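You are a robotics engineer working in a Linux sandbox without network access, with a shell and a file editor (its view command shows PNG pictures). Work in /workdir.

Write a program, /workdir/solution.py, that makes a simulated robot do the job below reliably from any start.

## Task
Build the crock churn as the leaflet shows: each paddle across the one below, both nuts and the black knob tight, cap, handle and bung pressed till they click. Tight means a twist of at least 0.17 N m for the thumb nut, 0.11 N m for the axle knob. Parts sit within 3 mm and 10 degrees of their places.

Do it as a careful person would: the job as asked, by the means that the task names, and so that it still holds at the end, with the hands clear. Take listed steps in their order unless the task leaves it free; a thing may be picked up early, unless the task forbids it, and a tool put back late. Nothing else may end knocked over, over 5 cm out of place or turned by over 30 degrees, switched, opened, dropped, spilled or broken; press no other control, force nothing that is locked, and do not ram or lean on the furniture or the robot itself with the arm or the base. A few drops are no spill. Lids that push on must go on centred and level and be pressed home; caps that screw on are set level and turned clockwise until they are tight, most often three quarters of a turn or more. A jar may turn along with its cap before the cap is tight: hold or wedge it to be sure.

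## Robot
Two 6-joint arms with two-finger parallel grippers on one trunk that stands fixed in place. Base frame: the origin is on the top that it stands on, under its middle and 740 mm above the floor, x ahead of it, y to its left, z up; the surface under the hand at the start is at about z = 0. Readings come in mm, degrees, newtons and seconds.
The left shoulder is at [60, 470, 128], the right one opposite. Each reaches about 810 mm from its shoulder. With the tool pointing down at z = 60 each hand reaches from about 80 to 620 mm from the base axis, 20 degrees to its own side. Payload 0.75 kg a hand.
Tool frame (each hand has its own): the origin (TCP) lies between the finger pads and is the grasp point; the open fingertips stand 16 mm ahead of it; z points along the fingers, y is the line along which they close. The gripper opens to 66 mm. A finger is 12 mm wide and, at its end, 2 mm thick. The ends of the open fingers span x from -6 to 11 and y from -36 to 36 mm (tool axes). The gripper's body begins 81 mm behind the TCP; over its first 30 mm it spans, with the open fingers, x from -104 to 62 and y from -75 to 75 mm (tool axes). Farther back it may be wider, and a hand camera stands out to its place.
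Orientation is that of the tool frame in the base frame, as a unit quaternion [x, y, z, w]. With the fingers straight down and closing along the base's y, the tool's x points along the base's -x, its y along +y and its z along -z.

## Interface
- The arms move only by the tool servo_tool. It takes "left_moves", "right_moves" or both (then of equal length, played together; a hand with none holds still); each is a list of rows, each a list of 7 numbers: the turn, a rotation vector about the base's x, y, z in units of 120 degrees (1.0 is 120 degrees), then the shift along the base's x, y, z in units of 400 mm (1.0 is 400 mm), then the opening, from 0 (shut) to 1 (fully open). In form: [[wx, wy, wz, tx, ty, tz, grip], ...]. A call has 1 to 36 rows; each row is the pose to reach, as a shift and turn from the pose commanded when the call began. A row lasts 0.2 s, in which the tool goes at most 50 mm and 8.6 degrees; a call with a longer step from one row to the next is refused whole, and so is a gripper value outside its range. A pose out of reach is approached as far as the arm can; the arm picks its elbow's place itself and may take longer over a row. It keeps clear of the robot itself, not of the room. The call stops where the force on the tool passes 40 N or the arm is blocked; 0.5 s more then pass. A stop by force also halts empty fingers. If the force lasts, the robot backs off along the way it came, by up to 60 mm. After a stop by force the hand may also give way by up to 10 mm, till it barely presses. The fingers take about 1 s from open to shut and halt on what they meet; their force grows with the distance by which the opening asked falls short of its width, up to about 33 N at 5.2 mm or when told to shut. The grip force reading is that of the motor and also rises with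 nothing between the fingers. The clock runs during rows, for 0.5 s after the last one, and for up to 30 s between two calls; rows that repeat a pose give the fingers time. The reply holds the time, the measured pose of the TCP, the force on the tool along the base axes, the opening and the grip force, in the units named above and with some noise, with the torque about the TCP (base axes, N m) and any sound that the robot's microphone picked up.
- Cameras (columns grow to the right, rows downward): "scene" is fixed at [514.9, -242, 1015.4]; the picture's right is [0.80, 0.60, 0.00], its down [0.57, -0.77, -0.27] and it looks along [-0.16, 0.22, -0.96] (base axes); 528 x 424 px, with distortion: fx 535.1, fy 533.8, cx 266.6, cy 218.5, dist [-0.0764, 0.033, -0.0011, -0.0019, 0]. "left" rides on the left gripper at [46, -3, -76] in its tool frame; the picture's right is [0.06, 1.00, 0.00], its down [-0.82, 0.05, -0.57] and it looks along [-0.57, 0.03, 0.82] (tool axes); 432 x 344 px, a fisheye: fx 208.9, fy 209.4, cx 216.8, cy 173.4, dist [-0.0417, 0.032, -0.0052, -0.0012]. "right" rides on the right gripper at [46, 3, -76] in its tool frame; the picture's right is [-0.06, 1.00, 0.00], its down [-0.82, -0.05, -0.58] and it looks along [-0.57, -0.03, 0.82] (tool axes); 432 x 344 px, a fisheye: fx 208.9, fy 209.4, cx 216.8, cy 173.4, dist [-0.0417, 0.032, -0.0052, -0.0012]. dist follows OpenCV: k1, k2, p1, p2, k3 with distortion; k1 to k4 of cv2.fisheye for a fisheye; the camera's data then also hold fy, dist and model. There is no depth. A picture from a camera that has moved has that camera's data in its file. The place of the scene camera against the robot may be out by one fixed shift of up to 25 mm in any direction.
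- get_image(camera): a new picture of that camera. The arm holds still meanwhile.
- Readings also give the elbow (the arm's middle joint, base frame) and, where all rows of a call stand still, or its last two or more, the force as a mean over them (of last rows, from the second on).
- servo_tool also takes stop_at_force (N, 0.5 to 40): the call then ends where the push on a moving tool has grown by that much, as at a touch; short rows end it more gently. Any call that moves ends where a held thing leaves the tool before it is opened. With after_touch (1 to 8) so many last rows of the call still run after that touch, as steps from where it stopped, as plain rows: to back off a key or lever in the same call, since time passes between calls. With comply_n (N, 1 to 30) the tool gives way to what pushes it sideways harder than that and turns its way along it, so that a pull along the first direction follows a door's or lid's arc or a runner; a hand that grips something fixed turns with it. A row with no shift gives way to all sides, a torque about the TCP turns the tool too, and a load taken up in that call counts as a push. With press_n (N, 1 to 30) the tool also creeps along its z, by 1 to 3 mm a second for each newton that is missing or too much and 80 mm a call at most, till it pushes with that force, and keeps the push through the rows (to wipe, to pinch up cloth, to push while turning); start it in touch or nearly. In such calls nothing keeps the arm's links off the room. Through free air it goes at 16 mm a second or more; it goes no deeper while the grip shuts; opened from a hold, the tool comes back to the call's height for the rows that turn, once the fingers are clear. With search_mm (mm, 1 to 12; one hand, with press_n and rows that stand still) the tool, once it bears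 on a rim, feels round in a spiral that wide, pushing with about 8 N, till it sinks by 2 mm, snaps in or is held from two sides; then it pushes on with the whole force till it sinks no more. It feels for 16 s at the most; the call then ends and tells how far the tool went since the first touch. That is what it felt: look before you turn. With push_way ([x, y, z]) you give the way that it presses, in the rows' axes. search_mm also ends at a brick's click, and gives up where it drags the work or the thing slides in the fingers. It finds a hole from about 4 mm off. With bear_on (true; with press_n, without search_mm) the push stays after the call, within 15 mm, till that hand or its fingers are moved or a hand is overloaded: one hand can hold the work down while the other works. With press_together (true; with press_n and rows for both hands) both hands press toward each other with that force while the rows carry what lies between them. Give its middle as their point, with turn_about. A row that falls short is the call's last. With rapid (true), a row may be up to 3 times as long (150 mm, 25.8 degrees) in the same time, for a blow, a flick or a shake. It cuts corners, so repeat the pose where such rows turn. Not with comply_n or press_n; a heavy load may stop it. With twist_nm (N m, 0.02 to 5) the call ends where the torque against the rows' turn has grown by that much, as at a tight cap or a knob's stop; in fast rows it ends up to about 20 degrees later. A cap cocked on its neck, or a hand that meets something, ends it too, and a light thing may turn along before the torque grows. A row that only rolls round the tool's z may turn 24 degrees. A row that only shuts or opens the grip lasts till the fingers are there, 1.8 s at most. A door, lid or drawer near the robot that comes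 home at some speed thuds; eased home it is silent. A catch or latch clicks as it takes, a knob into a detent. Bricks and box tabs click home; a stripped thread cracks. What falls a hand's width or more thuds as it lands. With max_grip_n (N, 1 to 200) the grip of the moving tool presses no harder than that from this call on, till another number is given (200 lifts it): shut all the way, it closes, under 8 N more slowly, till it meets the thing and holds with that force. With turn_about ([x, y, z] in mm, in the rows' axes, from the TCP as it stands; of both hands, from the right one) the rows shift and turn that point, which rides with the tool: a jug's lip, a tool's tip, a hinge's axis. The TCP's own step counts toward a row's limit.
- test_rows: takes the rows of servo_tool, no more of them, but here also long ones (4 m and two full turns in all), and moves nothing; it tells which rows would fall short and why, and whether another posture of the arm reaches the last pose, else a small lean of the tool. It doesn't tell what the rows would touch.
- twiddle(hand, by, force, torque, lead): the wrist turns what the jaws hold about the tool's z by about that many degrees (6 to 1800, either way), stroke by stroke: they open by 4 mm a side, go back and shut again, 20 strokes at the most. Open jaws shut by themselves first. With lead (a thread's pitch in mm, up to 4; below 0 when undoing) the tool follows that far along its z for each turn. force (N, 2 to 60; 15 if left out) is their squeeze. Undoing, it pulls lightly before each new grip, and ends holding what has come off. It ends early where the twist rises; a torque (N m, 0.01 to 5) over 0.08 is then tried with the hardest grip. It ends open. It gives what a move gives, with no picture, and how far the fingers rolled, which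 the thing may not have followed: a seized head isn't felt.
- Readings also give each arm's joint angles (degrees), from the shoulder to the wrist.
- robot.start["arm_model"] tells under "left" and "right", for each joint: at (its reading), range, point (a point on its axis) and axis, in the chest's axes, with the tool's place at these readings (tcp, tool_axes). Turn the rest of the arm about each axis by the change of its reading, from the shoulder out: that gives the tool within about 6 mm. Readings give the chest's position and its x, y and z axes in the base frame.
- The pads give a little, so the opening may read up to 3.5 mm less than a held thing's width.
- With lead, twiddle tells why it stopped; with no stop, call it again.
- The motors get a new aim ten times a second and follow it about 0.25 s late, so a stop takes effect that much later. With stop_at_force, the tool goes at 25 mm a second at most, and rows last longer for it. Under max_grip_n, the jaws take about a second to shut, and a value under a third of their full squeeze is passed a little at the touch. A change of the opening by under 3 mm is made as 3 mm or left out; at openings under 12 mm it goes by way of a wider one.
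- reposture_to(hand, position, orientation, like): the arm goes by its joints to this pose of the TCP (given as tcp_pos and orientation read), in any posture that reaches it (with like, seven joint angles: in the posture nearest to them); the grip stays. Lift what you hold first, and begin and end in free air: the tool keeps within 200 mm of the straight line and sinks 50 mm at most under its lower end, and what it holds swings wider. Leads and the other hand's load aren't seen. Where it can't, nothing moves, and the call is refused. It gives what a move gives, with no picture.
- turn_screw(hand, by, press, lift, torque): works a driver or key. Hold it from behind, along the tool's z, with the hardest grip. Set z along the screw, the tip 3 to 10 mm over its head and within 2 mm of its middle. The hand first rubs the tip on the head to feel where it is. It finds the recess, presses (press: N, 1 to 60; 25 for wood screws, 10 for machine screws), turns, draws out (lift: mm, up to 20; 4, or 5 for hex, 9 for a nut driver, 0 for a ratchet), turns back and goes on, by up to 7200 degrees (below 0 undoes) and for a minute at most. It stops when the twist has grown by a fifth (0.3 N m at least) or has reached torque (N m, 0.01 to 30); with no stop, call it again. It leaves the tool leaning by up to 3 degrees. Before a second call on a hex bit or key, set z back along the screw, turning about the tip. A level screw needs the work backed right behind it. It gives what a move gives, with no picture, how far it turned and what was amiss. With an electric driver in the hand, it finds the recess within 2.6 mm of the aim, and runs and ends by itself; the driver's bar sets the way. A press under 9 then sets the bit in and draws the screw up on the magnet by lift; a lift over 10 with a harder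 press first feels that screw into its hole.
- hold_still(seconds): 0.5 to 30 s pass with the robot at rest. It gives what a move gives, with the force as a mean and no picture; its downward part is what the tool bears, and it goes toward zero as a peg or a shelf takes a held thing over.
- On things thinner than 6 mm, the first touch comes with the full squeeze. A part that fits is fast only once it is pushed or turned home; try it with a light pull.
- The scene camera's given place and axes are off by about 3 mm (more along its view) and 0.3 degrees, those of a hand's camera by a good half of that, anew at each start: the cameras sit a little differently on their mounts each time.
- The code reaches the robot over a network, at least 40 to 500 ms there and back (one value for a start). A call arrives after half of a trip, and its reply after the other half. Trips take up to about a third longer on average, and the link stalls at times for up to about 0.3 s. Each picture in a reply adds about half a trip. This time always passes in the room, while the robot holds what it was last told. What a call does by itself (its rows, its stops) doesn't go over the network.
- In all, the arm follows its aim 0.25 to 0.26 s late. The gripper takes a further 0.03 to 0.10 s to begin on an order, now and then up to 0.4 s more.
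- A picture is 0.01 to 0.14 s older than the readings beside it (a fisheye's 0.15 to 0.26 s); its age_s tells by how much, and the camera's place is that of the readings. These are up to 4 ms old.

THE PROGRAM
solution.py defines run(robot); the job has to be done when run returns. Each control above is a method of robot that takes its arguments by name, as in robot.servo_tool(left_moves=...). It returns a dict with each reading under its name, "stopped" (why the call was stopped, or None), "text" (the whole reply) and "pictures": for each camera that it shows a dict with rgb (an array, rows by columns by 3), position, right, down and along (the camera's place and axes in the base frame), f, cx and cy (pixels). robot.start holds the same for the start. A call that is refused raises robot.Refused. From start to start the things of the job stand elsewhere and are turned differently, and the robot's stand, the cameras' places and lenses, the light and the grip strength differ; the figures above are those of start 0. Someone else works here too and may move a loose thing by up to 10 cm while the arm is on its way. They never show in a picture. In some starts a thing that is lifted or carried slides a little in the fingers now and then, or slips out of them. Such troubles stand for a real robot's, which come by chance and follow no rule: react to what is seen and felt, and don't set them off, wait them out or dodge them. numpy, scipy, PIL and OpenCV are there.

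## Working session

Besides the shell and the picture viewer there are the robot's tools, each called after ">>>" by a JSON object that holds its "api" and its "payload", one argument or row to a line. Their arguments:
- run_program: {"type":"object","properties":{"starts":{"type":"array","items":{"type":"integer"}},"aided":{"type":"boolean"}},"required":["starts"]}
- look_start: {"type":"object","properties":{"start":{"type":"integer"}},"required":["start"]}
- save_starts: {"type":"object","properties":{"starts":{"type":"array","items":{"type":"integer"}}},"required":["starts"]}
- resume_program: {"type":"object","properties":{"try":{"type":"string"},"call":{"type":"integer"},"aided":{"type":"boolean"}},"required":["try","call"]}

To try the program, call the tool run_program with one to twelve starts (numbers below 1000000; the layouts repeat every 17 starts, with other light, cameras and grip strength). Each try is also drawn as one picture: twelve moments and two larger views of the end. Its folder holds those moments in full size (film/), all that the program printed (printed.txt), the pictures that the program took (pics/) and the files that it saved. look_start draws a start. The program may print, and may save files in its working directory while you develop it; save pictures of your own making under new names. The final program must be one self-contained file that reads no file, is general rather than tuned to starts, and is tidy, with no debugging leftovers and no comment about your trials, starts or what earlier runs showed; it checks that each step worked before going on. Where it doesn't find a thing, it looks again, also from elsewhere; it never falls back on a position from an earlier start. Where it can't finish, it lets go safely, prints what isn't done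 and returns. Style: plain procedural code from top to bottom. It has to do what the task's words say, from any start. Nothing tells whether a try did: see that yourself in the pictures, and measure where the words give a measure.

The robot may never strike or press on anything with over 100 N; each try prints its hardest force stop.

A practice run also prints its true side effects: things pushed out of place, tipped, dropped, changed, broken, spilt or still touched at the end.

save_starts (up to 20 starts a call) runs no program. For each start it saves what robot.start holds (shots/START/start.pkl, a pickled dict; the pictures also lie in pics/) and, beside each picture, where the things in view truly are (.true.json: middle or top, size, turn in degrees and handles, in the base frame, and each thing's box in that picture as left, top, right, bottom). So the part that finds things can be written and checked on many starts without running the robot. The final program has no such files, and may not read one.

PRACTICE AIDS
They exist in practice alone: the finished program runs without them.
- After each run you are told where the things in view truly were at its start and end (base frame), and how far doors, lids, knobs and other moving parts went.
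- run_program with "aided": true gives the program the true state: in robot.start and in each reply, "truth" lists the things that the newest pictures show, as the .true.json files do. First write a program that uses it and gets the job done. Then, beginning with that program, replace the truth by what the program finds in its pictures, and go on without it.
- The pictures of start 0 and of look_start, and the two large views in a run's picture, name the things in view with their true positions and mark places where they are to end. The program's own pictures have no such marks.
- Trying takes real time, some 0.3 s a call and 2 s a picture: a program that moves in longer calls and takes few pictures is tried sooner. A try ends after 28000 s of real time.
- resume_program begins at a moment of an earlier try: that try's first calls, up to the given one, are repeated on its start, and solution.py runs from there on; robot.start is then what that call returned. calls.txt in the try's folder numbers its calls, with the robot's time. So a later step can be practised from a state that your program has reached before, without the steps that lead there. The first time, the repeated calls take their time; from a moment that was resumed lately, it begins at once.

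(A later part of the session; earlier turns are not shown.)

View /workdir/pics/a.png

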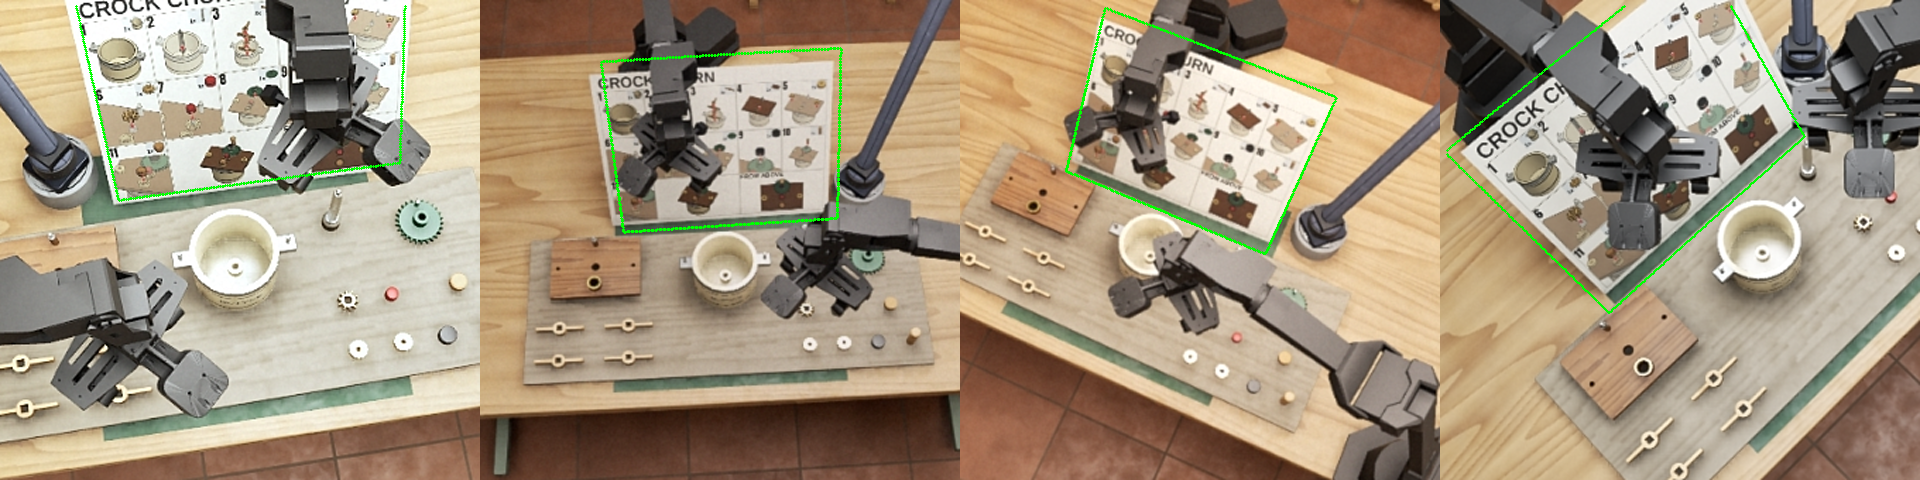

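```bash
cd /workdir && ls -la . src dev runs && cat src/10_motion.py
```

```text
.:
total 48
drwxr-xr-x  8 agent agent 4096 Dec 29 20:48 .
drwxr-xr-x 22 root  root  4096 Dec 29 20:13 ..
drwxr-xr-x  2 agent agent 4096 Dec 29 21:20 dev
-rw-r--r--  1 agent agent  382 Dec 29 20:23 lib0.py
drwxr-xr-x  2 agent agent 4096 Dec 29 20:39 pics
drwxr-xr-x 12 agent agent 4096 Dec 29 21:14 runs
drwxr-xr-x 18 agent agent 4096 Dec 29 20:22 shots
-rw-r--r--  1 agent agent 8614 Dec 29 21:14 solution.py
drwxr-xr-x  2 agent agent 4096 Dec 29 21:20 src
drwxr-xr-x  3 agent agent 4096 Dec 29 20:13 start0

dev:
total 96
drwxr-xr-x 2 agent agent 4096 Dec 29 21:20 .
drwxr-xr-x 8 agent agent 4096 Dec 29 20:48 ..
-rw-r--r-- 1 agent agent 2179 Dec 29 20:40 ba1.py
-rw-r--r-- 1 agent agent 2120 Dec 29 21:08 ba2.py
-rw-r--r-- 1 agent agent 3158 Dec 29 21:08 ba3.py
-rw-r--r-- 1 agent agent 1596 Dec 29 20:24 base.py
-rw-r--r-- 1 agent agent 2001 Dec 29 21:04 cal1.py
-rw-r--r-- 1 agent agent 1378 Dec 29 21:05 cal2.py
-rw-r--r-- 1 agent agent  706 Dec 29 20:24 e1.py
-rw-r--r-- 1 agent agent 1927 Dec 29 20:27 e2.py
-rw-r--r-- 1 agent agent 1022 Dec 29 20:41 e3.py
-rw-r--r-- 1 agent agent 1564 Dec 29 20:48 e4.py
-rw-r--r-- 1 agent agent 2082 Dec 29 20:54 e5.py
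-rw-r--r-- 1 agent agent 1727 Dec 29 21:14 e6.py
-rw-r--r-- 1 agent agent 3513 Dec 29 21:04 env.py
-rw-r--r-- 1 agent agent 2486 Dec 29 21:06 fing.py
-rw-r--r-- 1 agent agent 1270 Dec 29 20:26 kin.py
-rw-r--r-- 1 agent agent  382 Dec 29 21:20 lib0.py
-rw-r--r-- 1 agent agent  681 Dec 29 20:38 mont.py
-rw-r--r-- 1 agent agent 3138 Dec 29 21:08 shapes.py
-rw-r--r-- 1 agent agent  415 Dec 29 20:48 spy.py
-rw-r--r-- 1 agent agent  434 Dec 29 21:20 t.py
-rw-r--r-- 1 agent agent 6401 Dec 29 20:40 vis0.py

runs:
total 48
drwxr-xr-x 12 agent agent 4096 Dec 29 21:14 .
drwxr-xr-x  8 agent agent 4096 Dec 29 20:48 ..
drwxr-xr-x  3 agent agent 4096 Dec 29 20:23 002_start1
drwxr-xr-x  4 agent agent 4096 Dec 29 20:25 003_start1
drwxr-xr-x  4 agent agent 4096 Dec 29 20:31 004_start1
drwxr-xr-x  4 agent agent 4096 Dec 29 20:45 005_start1
drwxr-xr-x  4 agent agent 4096 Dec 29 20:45 005_start4
drwxr-xr-x  4 agent agent 4096 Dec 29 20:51 006_start14
drwxr-xr-x  4 agent agent 4096 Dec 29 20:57 007_start0
drwxr-xr-x  4 agent agent 4096 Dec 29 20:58 007_start15
drwxr-xr-x  4 agent agent 4096 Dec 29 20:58 007_start8
drwxr-xr-x  4 agent agent 4096 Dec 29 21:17 008_start1

src:
total 48
drwxr-xr-x 2 agent agent  4096 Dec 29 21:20 .
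drwxr-xr-x 8 agent agent  4096 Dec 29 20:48 ..
-rw-r--r-- 1 agent agent  7450 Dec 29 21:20 10_motion.py
-rw-r--r-- 1 agent agent 10698 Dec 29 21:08 20_vision.py
-rw-r--r-- 1 agent agent  3370 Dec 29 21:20 30_shapes.py
-rw-r--r-- 1 agent agent  6195 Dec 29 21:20 40_world.py
-rw-r--r-- 1 agent agent  6601 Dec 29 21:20 50_plan.py
import numpy as np
from numpy.linalg import inv
import cv2
from scipy.spatial.transform import Rotation
from scipy.optimize import least_squares

HANDS = ('left', 'right')
UP = np.array([0., 0., 1.])
LINK_TO_TOOL = np.array([[0., 0, 1], [0, 1, 0], [-1, 0, 0]])
STICTION = np.radians([.33, .7, .45, .25, .2, .35])      # first guess of each joint's dead band
S = {}                                                  # all that is known about this job


def turn(w):
    return Rotation.from_rotvec(w).as_matrix()


def rotvec(R):
    return Rotation.from_matrix(R).as_rotvec()


def about(axis, a):
    c, s = np.cos(a), np.sin(a)
    i, j = (axis + 1) % 3, (axis + 2) % 3
    R = np.eye(3)
    R[i, i], R[i, j], R[j, i], R[j, j] = c, -s, s, c
    return R


def wrap(a, period=2 * np.pi):
    return (a + period / 2) % period - period / 2


def norm(v):
    return float(np.linalg.norm(v))


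def new_arm(start, hand):
    model = start['arm_model'][hand]
    pts = np.array(model['point']) + start['chest position']
    tcp = np.array(model['tcp']) + start['chest position']
    S[hand] = dict(shoulder=pts[1], links=(norm(pts[3] - pts[1]), norm(pts[5] - pts[3]), norm(tcp - pts[5])),
                   grip=1., held=None, lag=np.column_stack([np.zeros(6), STICTION]),
                   lag_cov=np.array([np.diag([.015, d * .3]) ** 2 for d in STICTION]))
    S[hand]['q'] = S[hand]['aim'] = joints(hand, *read_pose(start, hand))


def read_pose(reply, hand):
    return np.array(reply[hand + '_tcp_pos'], float), Rotation.from_quat(reply[hand + '_orientation']).as_matrix()


def chain(hand, q):
    """Elbow, wrist, TCP and tool axes for the angles: azimuth, lift, bend, twist, pitch, roll."""
    upper, fore, tool = S[hand]['links']
    R = about(2, q[0]) @ about(1, -q[1])
    elbow = S[hand]['shoulder'] + upper * R[:, 0]
    R = R @ about(1, q[2])
    wrist = elbow + fore * R[:, 0]
    R = R @ about(0, q[3]) @ about(1, q[4]) @ about(0, q[5])
    return elbow, wrist, wrist + tool * R[:, 0], R @ LINK_TO_TOOL


def joints(hand, p, R):
    """Inverse of chain; a place out of reach gives a straight arm."""
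    upper, fore, tool = S[hand]['links']
    w = p - tool * R[:, 2] - S[hand]['shoulder']
    d = min(norm(w), upper + fore - 1e-3)
    azimuth = np.arctan2(w[1], w[0])
    lift = np.arctan2(w[2], np.hypot(w[0], w[1])) + np.arccos((upper ** 2 + d ** 2 - fore ** 2) / (2 * upper * d))
    bend = np.arccos((d ** 2 - upper ** 2 - fore ** 2) / (2 * upper * fore))
    W = (about(2, azimuth) @ about(1, bend - lift)).T @ R @ LINK_TO_TOOL.T
    return np.array([azimuth, lift, bend, np.arctan2(W[1, 0], -W[2, 0]), np.arccos(np.clip(W[0, 0], -1, 1)),
                     np.arctan2(W[0, 1], W[0, 2])])


def note(reply):
    S['reply'] = reply
    for hand in HANDS:
        S[hand]['q'] = joints(hand, *read_pose(reply, hand))
        S[hand]['gap'] = reply[hand + '_finger_gap']
    return reply


def fell_short(reply):
    return bool(reply['stopped']) or any('out of reach' in key for key in reply)


def send(hand, aims, grips=None, **options):
    """Play joint aims as rows, in as many calls as they need."""
    arm = S[hand]
    grips = [arm['grip']] * len(aims) if grips is None else grips
    rows, (p0, R0) = [], chain(hand, arm['aim'])[2:]
    for i, (aim, grip) in enumerate(zip(aims, grips)):
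        p, R = chain(hand, aim)[2:]
        rows.append([*(rotvec(R @ R0.T) / np.radians(120)).tolist(), *((p - p0) / 400).tolist(), float(grip)])
        if i == len(aims) - 1 or len(rows) == 36 or np.abs(rows[-1][:6]).max() > .85:
            reply = note(S['robot'].servo_tool(**{hand + '_moves': rows}, **options))
            arm['aim'], arm['grip'], rows, p0, R0 = aim, grip, [], p, R
            if fell_short(reply):
                lose_aim(hand)
                break
    return reply


def lose_aim(hand):
    """After a call that moved the aim by itself, it is known only roughly until the next reposture."""
    S[hand]['aim'], S[hand]['lost'] = S[hand]['q'].copy(), True


def reposture(hand, q):
    """Go by the joints to q, in free air. From then on the commanded pose is known exactly."""
    arm = S[hand]
    aim = q + arm['lag'][:, 0]
    p, R = chain(hand, aim)[2:]
    reply = note(S['robot'].reposture_to(hand=hand, position=p.tolist(), orientation=Rotation.from_matrix(R).as_quat().tolist()))
    arm['aim'], arm['lost'] = aim, False
    if fell_short(reply):
        lose_aim(hand)
    return reply


def learn_lag(hand, lag, way, travel):
    """A moving joint trails its aim by an offset plus a dead band; keep both up to date."""
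    arm = S[hand]
    if np.abs(lag - arm['lag'][:, 0] - way * arm['lag'][:, 1]).max() > np.radians(2.2):
        return
    for j in range(6):
        cov = arm['lag_cov'][j]
        cov += np.diag([2e-4 + (.003, .04, .04, .003, .005, .003)[j] * travel, 1e-4 + .002 * travel]) ** 2
        if way[j]:
            H = np.array([1., way[j]])
            gain = cov @ H / (H @ cov @ H + 1.6e-3 ** 2)
            arm['lag'][j] += gain * (lag[j] - H @ arm['lag'][j])
            cov -= np.outer(gain, H @ cov)
    arm['lag'][:, 0] = np.clip(arm['lag'][:, 0], -.045, .045)
    arm['lag'][:, 1] = np.clip(arm['lag'][:, 1], .3 * STICTION, 2 * STICTION)


def follow(hand, path, learn=True, grip=None, **options):
    """Take the joints along a path, leading each by its dead band in the way it is to go, then ease the lead."""
    arm = S[hand]
    start = arm['q']
    lead, at, way, aims = arm['aim'] - start, start.copy(), np.zeros(6), []
    for q in path:
        moves = np.abs(q - at) > np.radians([.03, .03, .05, .1, .1, .15])
        way[moves] = np.sign(q - at)[moves]
        at[moves] = q[moves]
        lead[moves] = (arm['lag'][:, 0] + way * arm['lag'][:, 1])[moves]
        aims.append(at + lead)
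    aims = spaced(hand, aims)
    aims += aims[-1:] * 2 + [aims[-1] - .7 * way * arm['lag'][:, 1]]
    reply = send(hand, aims, None if grip is None else [grip] * len(aims), **options)
    if learn and not arm.get('lost'):
        learn_lag(hand, aims[-2] - arm['q'], way * (np.abs(arm['q'] - start) > .004), np.abs(path[-1] - start)[1:3].max())
    return reply


def spaced(hand, aims):
    """Put in more rows where a step would be too long."""
    out, last = [], S[hand]['aim']
    for aim in aims:
        (p0, R0), (p1, R1) = chain(hand, last)[2:], chain(hand, aim)[2:]
        n = int(max(norm(p1 - p0) / 46, np.degrees(norm(rotvec(R1 @ R0.T))) / 8.2)) + 1
        out += [last + (aim - last) * (i + 1) / n for i in range(n)]
        last = aim
    return out


def eased(n):
    parts = np.ones(n) if n < 3 else np.r_[.5, np.ones(n - 1), .5]
    return np.cumsum(parts) / parts.sum()


def line(hand, q0, q1, step):
    """Joint path that takes the TCP straight from q0 to q1, easing in and out."""
    (p0, R0), (p1, R1) = chain(hand, q0)[2:], chain(hand, q1)[2:]
    swing = max(abs(q1[5] - q0[5] - q1[0] + q0[0]), norm(rotvec(R1 @ R0.T)))
    n = int(max(norm(p1 - p0) / step, np.degrees(swing) / 7.5)) + 1
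    return [joints(hand, p0 + f * (p1 - p0), chain(hand, q0 + f * (q1 - q0))[3]) for f in eased(n)]


def arc(hand, q0, q1, step):
    """Joint path on which all joints turn evenly."""
    ends = [chain(hand, q0 + f * (q1 - q0))[2:] for f in np.linspace(0, 1, 7)]
    n = max(max(norm(b[0] - a[0]) / step, np.degrees(norm(rotvec(b[1] @ a[1].T))) / 7.5) for a, b in zip(ends, ends[1:]))
    return [q0 + f * (q1 - q0) for f in eased(int(6 * n) + 1)]
```

```bash
cd /workdir && cat src/20_vision.py src/30_shapes.py
```

```text
# ---------------------------------------------------------------- pictures and edge fits

def pose(p=(0, 0, 0), R=np.eye(3)):
    T = np.eye(4)
    T[:3, :3], T[:3, 3] = R, p
    return T


def flat(x=0., y=0., z=0., yaw=0.):
    return pose((x, y, z), about(2, yaw))


def apply(T, P):
    return np.asarray(P, float) @ T[:3, :3].T + T[:3, 3]


def yaw_of(T):
    return np.arctan2(T[1, 0], T[0, 0])


def nudged(T, d):
    """T shifted by d[:3] and turned by d[3:], both in its own axes."""
    return T @ pose(d[:3], turn(d[3:]))


def apart(A, B):
    """The nudge that takes A to B."""
    D = inv(A) @ B
    return np.r_[D[:3, 3], rotvec(D[:3, :3])]


def camera_pose(pic):
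    return pose(pic['position'], Rotation.from_matrix(np.column_stack([pic['right'], pic['down'], pic['along']])).as_matrix())


def pixels(view, X):
    """Pixels of points given in the camera's axes."""
    k, x, y, z = view['dist'], X[..., 0], X[..., 1], X[..., 2]
    if view['model'] == 'fisheye':
        r = np.hypot(x, y) + 1e-9
        t = np.arctan2(r, z)
        t2 = t * t
        s = t * (1 + t2 * (k[0] + t2 * (k[1] + t2 * (k[2] + t2 * k[3])))) / r
        a, b = x * s, y * s
    else:
        x, y = x / z, y / z
        r = x * x + y * y
        s = 1 + r * (k[0] + r * (k[1] + r * k[4]))
        a, b = x * s + 2 * k[2] * x * y + k[3] * (r + 2 * x * x), y * s + k[2] * (r + 2 * y * y) + 2 * k[3] * x * y
    return np.stack([view['f'] * a + view['cx'], view['fy'] * b + view['cy']], -1)


def sample(image, uv, how=cv2.INTER_LINEAR):
    uv = np.asarray(uv, np.float32)
    if uv.ndim == 2:
        return sample(image, uv[None], how)[0] if len(uv) else np.zeros((0,) + image.shape[2:])
    return cv2.remap(image, uv[..., 0], uv[..., 1], how)


def as_view(pic):
    """A picture with a mask of where the lens shows anything."""
    lit = cv2.blur(pic['rgb'].max(2), (5, 5)) > 6
    v, u = np.indices(lit.shape)
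    out = np.hypot(u - pic['cx'], v - pic['cy'])
    clear = (out < np.percentile(out[lit], 99.5) - 4) | (pic['model'] != 'fisheye')
    clear[:4] = clear[-4:] = clear[:, :4] = clear[:, -4:] = False
    return dict(pic, image=pic['rgb'].astype(np.float32), clear=clear.astype(np.uint8))


def finger_lines(gap, side):
    """Corners of a finger's outline as its camera sees it: outer ridge, tip, inner edge."""
    return np.array([(15.7, 17.7, -20), (8.5, 2.3, 16), (8.5, 0, 16), (-1.15, 0, 16), (-18.5, 4.9, -30)]) * (1, side, 1) + (
        0, side * gap / 2, 0)


def hide_fingers(view, mount, gap):
    for side in (-1, 1):
        c = finger_lines(gap, side)
        c = np.vstack([c[0] + (8, side * 70, -12), c[0] + (8, side * 3, -12), c, c[4] + (c[4] - c[3]) * .9])
        uv = pixels(view, apply(inv(mount), np.vstack([np.linspace(a, b, 6) for a, b in zip(c, c[1:])])))
        far = view['cx'] + side * 400
        uv = np.vstack([(far, uv[0, 1]), uv, (uv[-1, 0], 400), (far, 400)]).round().astype(np.int32)
        cv2.fillPoly(view['clear'], [uv], 0)
        cv2.polylines(view['clear'], [uv], True, 0, 5)


def rod(r, z0, z1, x=0., y=0., bore=0.):
    return dict(at=np.array([x, y]), r=r, z=(z0, z1), bore=bore)


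def block(hx, hy, z0, z1, x=0., y=0.):
    return dict(at=np.array([x, y]), half=np.array([hx, hy]), z=(z0, z1))


def ring(r, z, x=0., y=0.):
    """Edge points of a level circle: place and tangent."""
    a = np.linspace(0, 2 * np.pi, int(8 + 2.2 * r), endpoint=False)
    return np.column_stack([x + r * np.cos(a), y + r * np.sin(a), z + 0 * a, -np.sin(a), np.cos(a), 0 * a])


def stroke(a, b):
    a, b = np.array(a, float), np.array(b, float)
    n = max(1, int(norm(b - a) / 2.6))
    return np.column_stack([a + np.outer((np.arange(n) + .5) / n, b - a), np.tile((b - a) / norm(b - a), (n, 1))])


def frame(hx, hy, z, x=0., y=0.):
    c = [(x + i * hx, y + j * hy, z) for i, j in ((-1, -1), (1, -1), (1, 1), (-1, 1))]
    return np.vstack([stroke(c[i - 1], c[i]) for i in range(4)])


def shaded(solids, P, eye):
    """Which of the points P the solids hide from the eye."""
    D, out = eye - P + 1e-9, np.zeros(len(P), bool)
    for s in solids:
        ends = (np.array([s['z'][0] + .15, s['z'][1] - .15])[:, None] - P[:, 2]) / D[:, 2]
        t0, t1 = np.maximum(ends.min(0), 0), np.minimum(ends.max(0), 1)
        p, d = P[:, :2] - s['at'], D[:, :2]
        if 'r' in s:
            nearest = np.clip(-(p * d).sum(1) / (d * d).sum(1), t0, t1)
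            far = [np.hypot(*(p + t[:, None] * d).T) for t in (nearest, t0, t1)]
            out |= (t0 < t1) & (far[0] < s['r'] - .15) & (np.maximum(far[1], far[2]) > s['bore'] + .15 * (s['bore'] > 0))
        else:
            ends = (np.array([-1, 1])[:, None, None] * (s['half'] - .15) - p) / d
            out |= np.maximum(t0, ends.min(0).max(1)) < np.minimum(t1, ends.max(0).min(1))
    return out


def outline(shape, eye):
    """The edges of a shape that can be seen from the eye, given in the shape's own axes."""
    edges = list(shape.get('marks', []))
    for s in shape['solids']:
        (x, y), (z0, z1) = s['at'], s['z']
        if 'r' in s:
            edges += [ring(s['r'], z, x, y) for z in s['z']] + ([ring(s['bore'], z1, x, y)] if s['bore'] else [])
            d = eye[:2] - s['at']
            sides = [np.arctan2(d[1], d[0]) + i * np.arccos(s['r'] / norm(d)) for i in (-1, 1) if norm(d) > 1.2 * s['r']]
            corners = [s['at'] + s['r'] * np.array([np.cos(a), np.sin(a)]) for a in sides]
        else:
            edges += [frame(*s['half'], z, x, y) for z in s['z']]
            corners = [s['at'] + s['half'] * (i, j) for i in (-1, 1) for j in (-1, 1)]
        edges += [stroke((*c, z0), (*c, z1))[1::2] for c in corners]
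    E = np.vstack(edges)
    return E[~shaded(shape['solids'] + shape.get('unseen', []), E[:, :3], eye)]


def seen_edges(view, shape, T, others=()):
    """Edge points of a shape at T (camera axes) that nothing hides, with their pixels and normals in the picture."""
    E = outline(shape, inv(T)[:3, 3])
    for other, U in others:
        E = E[~shaded(other['solids'] + other.get('unseen', []), apply(inv(U) @ T, E[:, :3]), inv(U)[:3, 3])]
    uv = pixels(view, apply(T, E[:, :3]))
    along = pixels(view, apply(T, E[:, :3] + .1 * E[:, 3:])) - uv
    normal = along[:, ::-1] * (1, -1) / (np.linalg.norm(along, axis=1)[:, None] + 1e-12)
    ok = sample(view['clear'], uv, cv2.INTER_NEAREST) > 0
    return E[ok, :3], uv[ok], normal[ok]


def nearest_edges(view, uv, normal, reach):
    """How far along each normal the picture's edge lies, and how strong it is."""
    s = np.arange(-np.ceil(reach) - 1, np.ceil(reach) + 1.1, .5)
    line = uv[:, None] + s[:, None] * normal[:, None]
    side = .8 * normal[:, None, ::-1] * (1, -1)
    profile = sum(sample(view['image'], line + i * side, cv2.INTER_CUBIC) for i in (-1, 0, 1)) / 3
    g = np.linalg.norm(profile[:, 2:] - profile[:, :-2], axis=2)
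    peak = (g[:, 1:-1] >= g[:, :-2]) & (g[:, 1:-1] > g[:, 2:])
    worth = np.where(peak, np.sqrt(g[:, 1:-1]) * np.exp(-.5 * (s[2:-2] / reach) ** 2), 0)
    i, k = worth.argmax(1) + 1, np.arange(len(uv))
    a, b, c = g[k, i - 1], g[k, i], g[k, i + 1]
    return s[i + 1] + .25 * np.clip((a - c) / (a - 2 * b + c - 1e-9), -2, 2), b * (worth.max(1) > 0)


def fit(view, shape, T, spread, others=(), reaches=(4, 3, 2, 1.5, 1.2), prior=None):
    """Fit a shape to the picture from T (camera axes). spread is how far it may be from the prior pose, per
    axis of nudged. Gives the pose, what the picture tells about it, and the share of its edges that were met."""
    prior = T if prior is None else prior
    stiff = np.diag(1 / np.square(spread)) if np.ndim(spread) == 1 else inv(spread)
    for reach in reaches:
        P, uv, normal = seen_edges(view, shape, T, others)
        if len(P) < 8:
            return T, np.zeros((6, 6)), 0.
        off, strength = nearest_edges(view, uv, normal, reach)
        J = np.column_stack([((pixels(view, apply(nudged(T, d), P)) - uv) * normal).sum(1) / 1e-3 for d in np.eye(6) * 1e-3])
        d, back = np.zeros(6), apart(T, prior)
        for _ in range(6):
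            w = np.clip((strength - 5) / 25, 0, 1) / (1 + ((off - J @ d) / (.25 * reach)) ** 2) / .5 ** 2
            told = J.T @ (J * w[:, None])
            d = np.linalg.solve(told + stiff, J.T @ (w * off) + stiff @ back)
        T = nudged(T, d)
    met = np.clip((strength - 5) / 10, 0, 1) * np.exp(-.5 * ((off - J @ d) / .6) ** 2)
    return T, told, float(met.sum() / (len(met) + 5))


def ortho(view, C, centre, half, step):
    """The picture laid on the level plane through centre, and where it is clear. Rows run along y."""
    g = np.arange(-half, half + 1) * step
    X = apply(inv(C), centre + np.stack([*np.meshgrid(g, g), np.zeros((len(g), len(g)))], -1))
    uv = pixels(view, X)
    return sample(view['image'], uv), sample(view['clear'], uv, cv2.INTER_NEAREST) * (X[..., 2] > 0)


def search(view, C, shape, guess, radius, yaws, most=3):
    """The likeliest places of an upright shape within radius of the guess, by the run of its edges."""
    eye, centre = C[:3, 3], guess[:3, 3] + shape['face'] * UP
    grain = norm(eye - centre) / view['f']
    step = max(.8 * grain, shape['size'] / 45)
    kernels = []
    for yaw in yaws:
        T = flat(*guess[:3, 3], yaw)
        E = outline(shape, apply(inv(T), eye))
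        a, b = [(eye + (P - eye) * (centre[2] - eye[2]) / (P[:, 2:] - eye[2]) - centre)[:, :2] / step
                for P in (apply(T, E[:, :3]), apply(T, E[:, :3] + E[:, 3:]))]
        kernels.append((a.round().astype(int), np.round(np.arctan2(*(b - a).T[::-1]) * 12 / np.pi).astype(int) % 12))
    n, rim = int(radius / step) + 1, max(np.abs(k[0]).max() for k in kernels)
    image, clear = ortho(view, C, centre, n + rim, step)
    gx, gy = [cv2.Sobel(image, cv2.CV_32F, *d) * grain / step / 8 for d in ((1, 0), (0, 1))]
    c, s = (gy * gy - gx * gx).sum(2), -2 * (gx * gy).sum(2)
    runs = [np.sqrt(np.maximum(c * np.cos(a) + s * np.sin(a) - .5 * np.hypot(c, s), 0) * 2) for a in np.arange(12) * np.pi / 6]
    runs = [np.where(clear, g / (g + 10), .2).astype(np.float32) for g in runs]
    score = np.array([sum(runs[k][rim + y:rim + y + 2 * n + 1, rim + x:rim + x + 2 * n + 1] for (x, y), k in zip(*kernel))
                      / len(kernel[1]) for kernel in kernels])
    best, found = score.max(0), []
    for _ in range(most):
        y, x = np.unravel_index(best.argmax(), best.shape)
        if best[y, x] > 0:
            found.append((float(best[y, x]), flat(*(guess[:3, 3] + step * np.array([x - n, y - n, 0])),
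                                                  yaws[score[:, y, x].argmax()])))
        cv2.circle(best, (int(x), int(y)), int(10 / step) + 1, 0, -1)
    return found


# ---------------------------------------------------------------- the things, in mm, each standing on z = 0
# solids and marks give edges, unseen only hides them, bulk is what the hand must keep off; period is the turn after
# which the thing looks the same; width, floor and jaws tell how it is gripped: how wide it is there, how low the
# fingertips may go, and along which of its directions (degrees) the jaws may close.

ANY = range(0, 360, 15)
LUGS = [stroke((s * x0, y0, 84), (s * x1, y1, 84)) for s in (-1, 1)
        for x0, y0, x1, y1 in ((79.7, -9.8, 79.7, 9.8), (60, -9.8, 79.7, -9.8), (60, 9.8, 79.7, 9.8))]
SHAPES = dict(
    crock=dict(solids=[rod(2.2, 84, 104, x) for x in (-70, 70)],
               marks=[ring(58.3, 84), ring(49.8, 84), ring(10.8, 22.5), ring(4, 22.5)] + LUGS,
               unseen=[rod(57.5, 0, 83.5, bore=50.5)] + [block(10, 9.3, 76, 83.5, x) for x in (-69, 69)],
               face=84, size=80, period=180),
    shaft=dict(solids=[rod(8.8, 15, 18), block(5, 5, 18, 98), rod(2.7, 98, 108)], bulk=[rod(9, 0, 108)],
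               face=55, size=9, period=90, width=10, floor=76, jaws=(0, 90, 180, 270)),
    paddle=dict(solids=[rod(12, 0, 12.4)] + [block(16.2, 2.8, 0, 11.6, x) for x in (-27.3, 27.3)], marks=[frame(5.2, 5.2, 12.4)],
                face=12, size=44, period=180, width=24, floor=0, jaws=[a + b for a in (90, 270) for b in (-40, -20, 0, 20, 40)]),
    plate=dict(solids=[block(83, 59, 0, 9.7), rod(12.9, 9.7, 21.4, 0, -37.1, 9.25), rod(4.5, 9.7, 31, 0, 45.5), rod(2.1, 31, 40.8, 0, 45.5)],
               marks=[ring(7.65, 9.7), ring(3.55, 9.7, -70), ring(3.55, 9.7, 70)],
               face=10, size=100, period=360, width=26, floor=10, at=(0, -37.1), jaws=ANY),
    nut=dict(solids=[rod(12.1, 2.3, 11.8)], marks=[ring(3.3, 11.8)], face=12, size=12, period=0, width=24.5, floor=0, jaws=ANY),
    pinion=dict(solids=[], marks=[ring(9.6, 11.6), frame(5.3, 5.3, 11.6)], bulk=[rod(15, 0, 12)],
                face=12, size=15, period=90, width=28, floor=0, jaws=(0, 36, 72, 108, 144, 180, 216, 252, 288, 324)),
    cap=dict(solids=[rod(8.6, 0, 10)], marks=[ring(7.7, 13.7)], unseen=[rod(7.5, 10, 13.5)],
             face=13, size=9, period=0, width=17.5, floor=0, jaws=ANY),
    wheel=dict(solids=[rod(10.8, 7.8, 21.8, bore=5.45), rod(2.7, 7.8, 20.4, 0, 23.7)], marks=[ring(29.25, 7.8)],
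               bulk=[rod(35, 0, 8), rod(11, 8, 22), rod(3, 8, 21, 0, 23.7)],
               face=8, size=35, period=360, width=21.6, floor=8, jaws=(0, 15, 30, 150, 165, 180, 195, 210, 330, 345)),
    knob=dict(solids=[rod(11.9, .5, 11.9)], face=12, size=12, period=0, width=24, floor=0, jaws=ANY),
    handle=dict(solids=[rod(7.8, 0, 38)], marks=[ring(8.3, 48.5)], unseen=[rod(9, 41, 47)], bulk=[rod(9.5, 0, 50)],
                face=25, size=9.5, period=0, width=18, floor=24, jaws=ANY),
    bung=dict(solids=[rod(7.9, 0, 9.6), rod(11.9, 9.6, 19)], marks=[ring(10, 21)], unseen=[rod(9.8, 19, 20.8)],
              face=19, size=12, period=0, width=24, floor=10, jaws=ANY),
    leaflet=dict(solids=[], bulk=[block(212, 86 - 9 * i, 0, 27 * i + 49, 0, 9 * i - 1 - 9 * i * (i > 0) * .0) for i in range(9)],
                 face=130, size=230, period=360),
    socket=dict(solids=[rod(14, 0, 14)]))
FINGERS = dict(solids=[], marks=[stroke(c[i], c[i + 1]) for c in (finger_lines(66, -1), finger_lines(66, 1)) for i in (0, 2, 3)])
```

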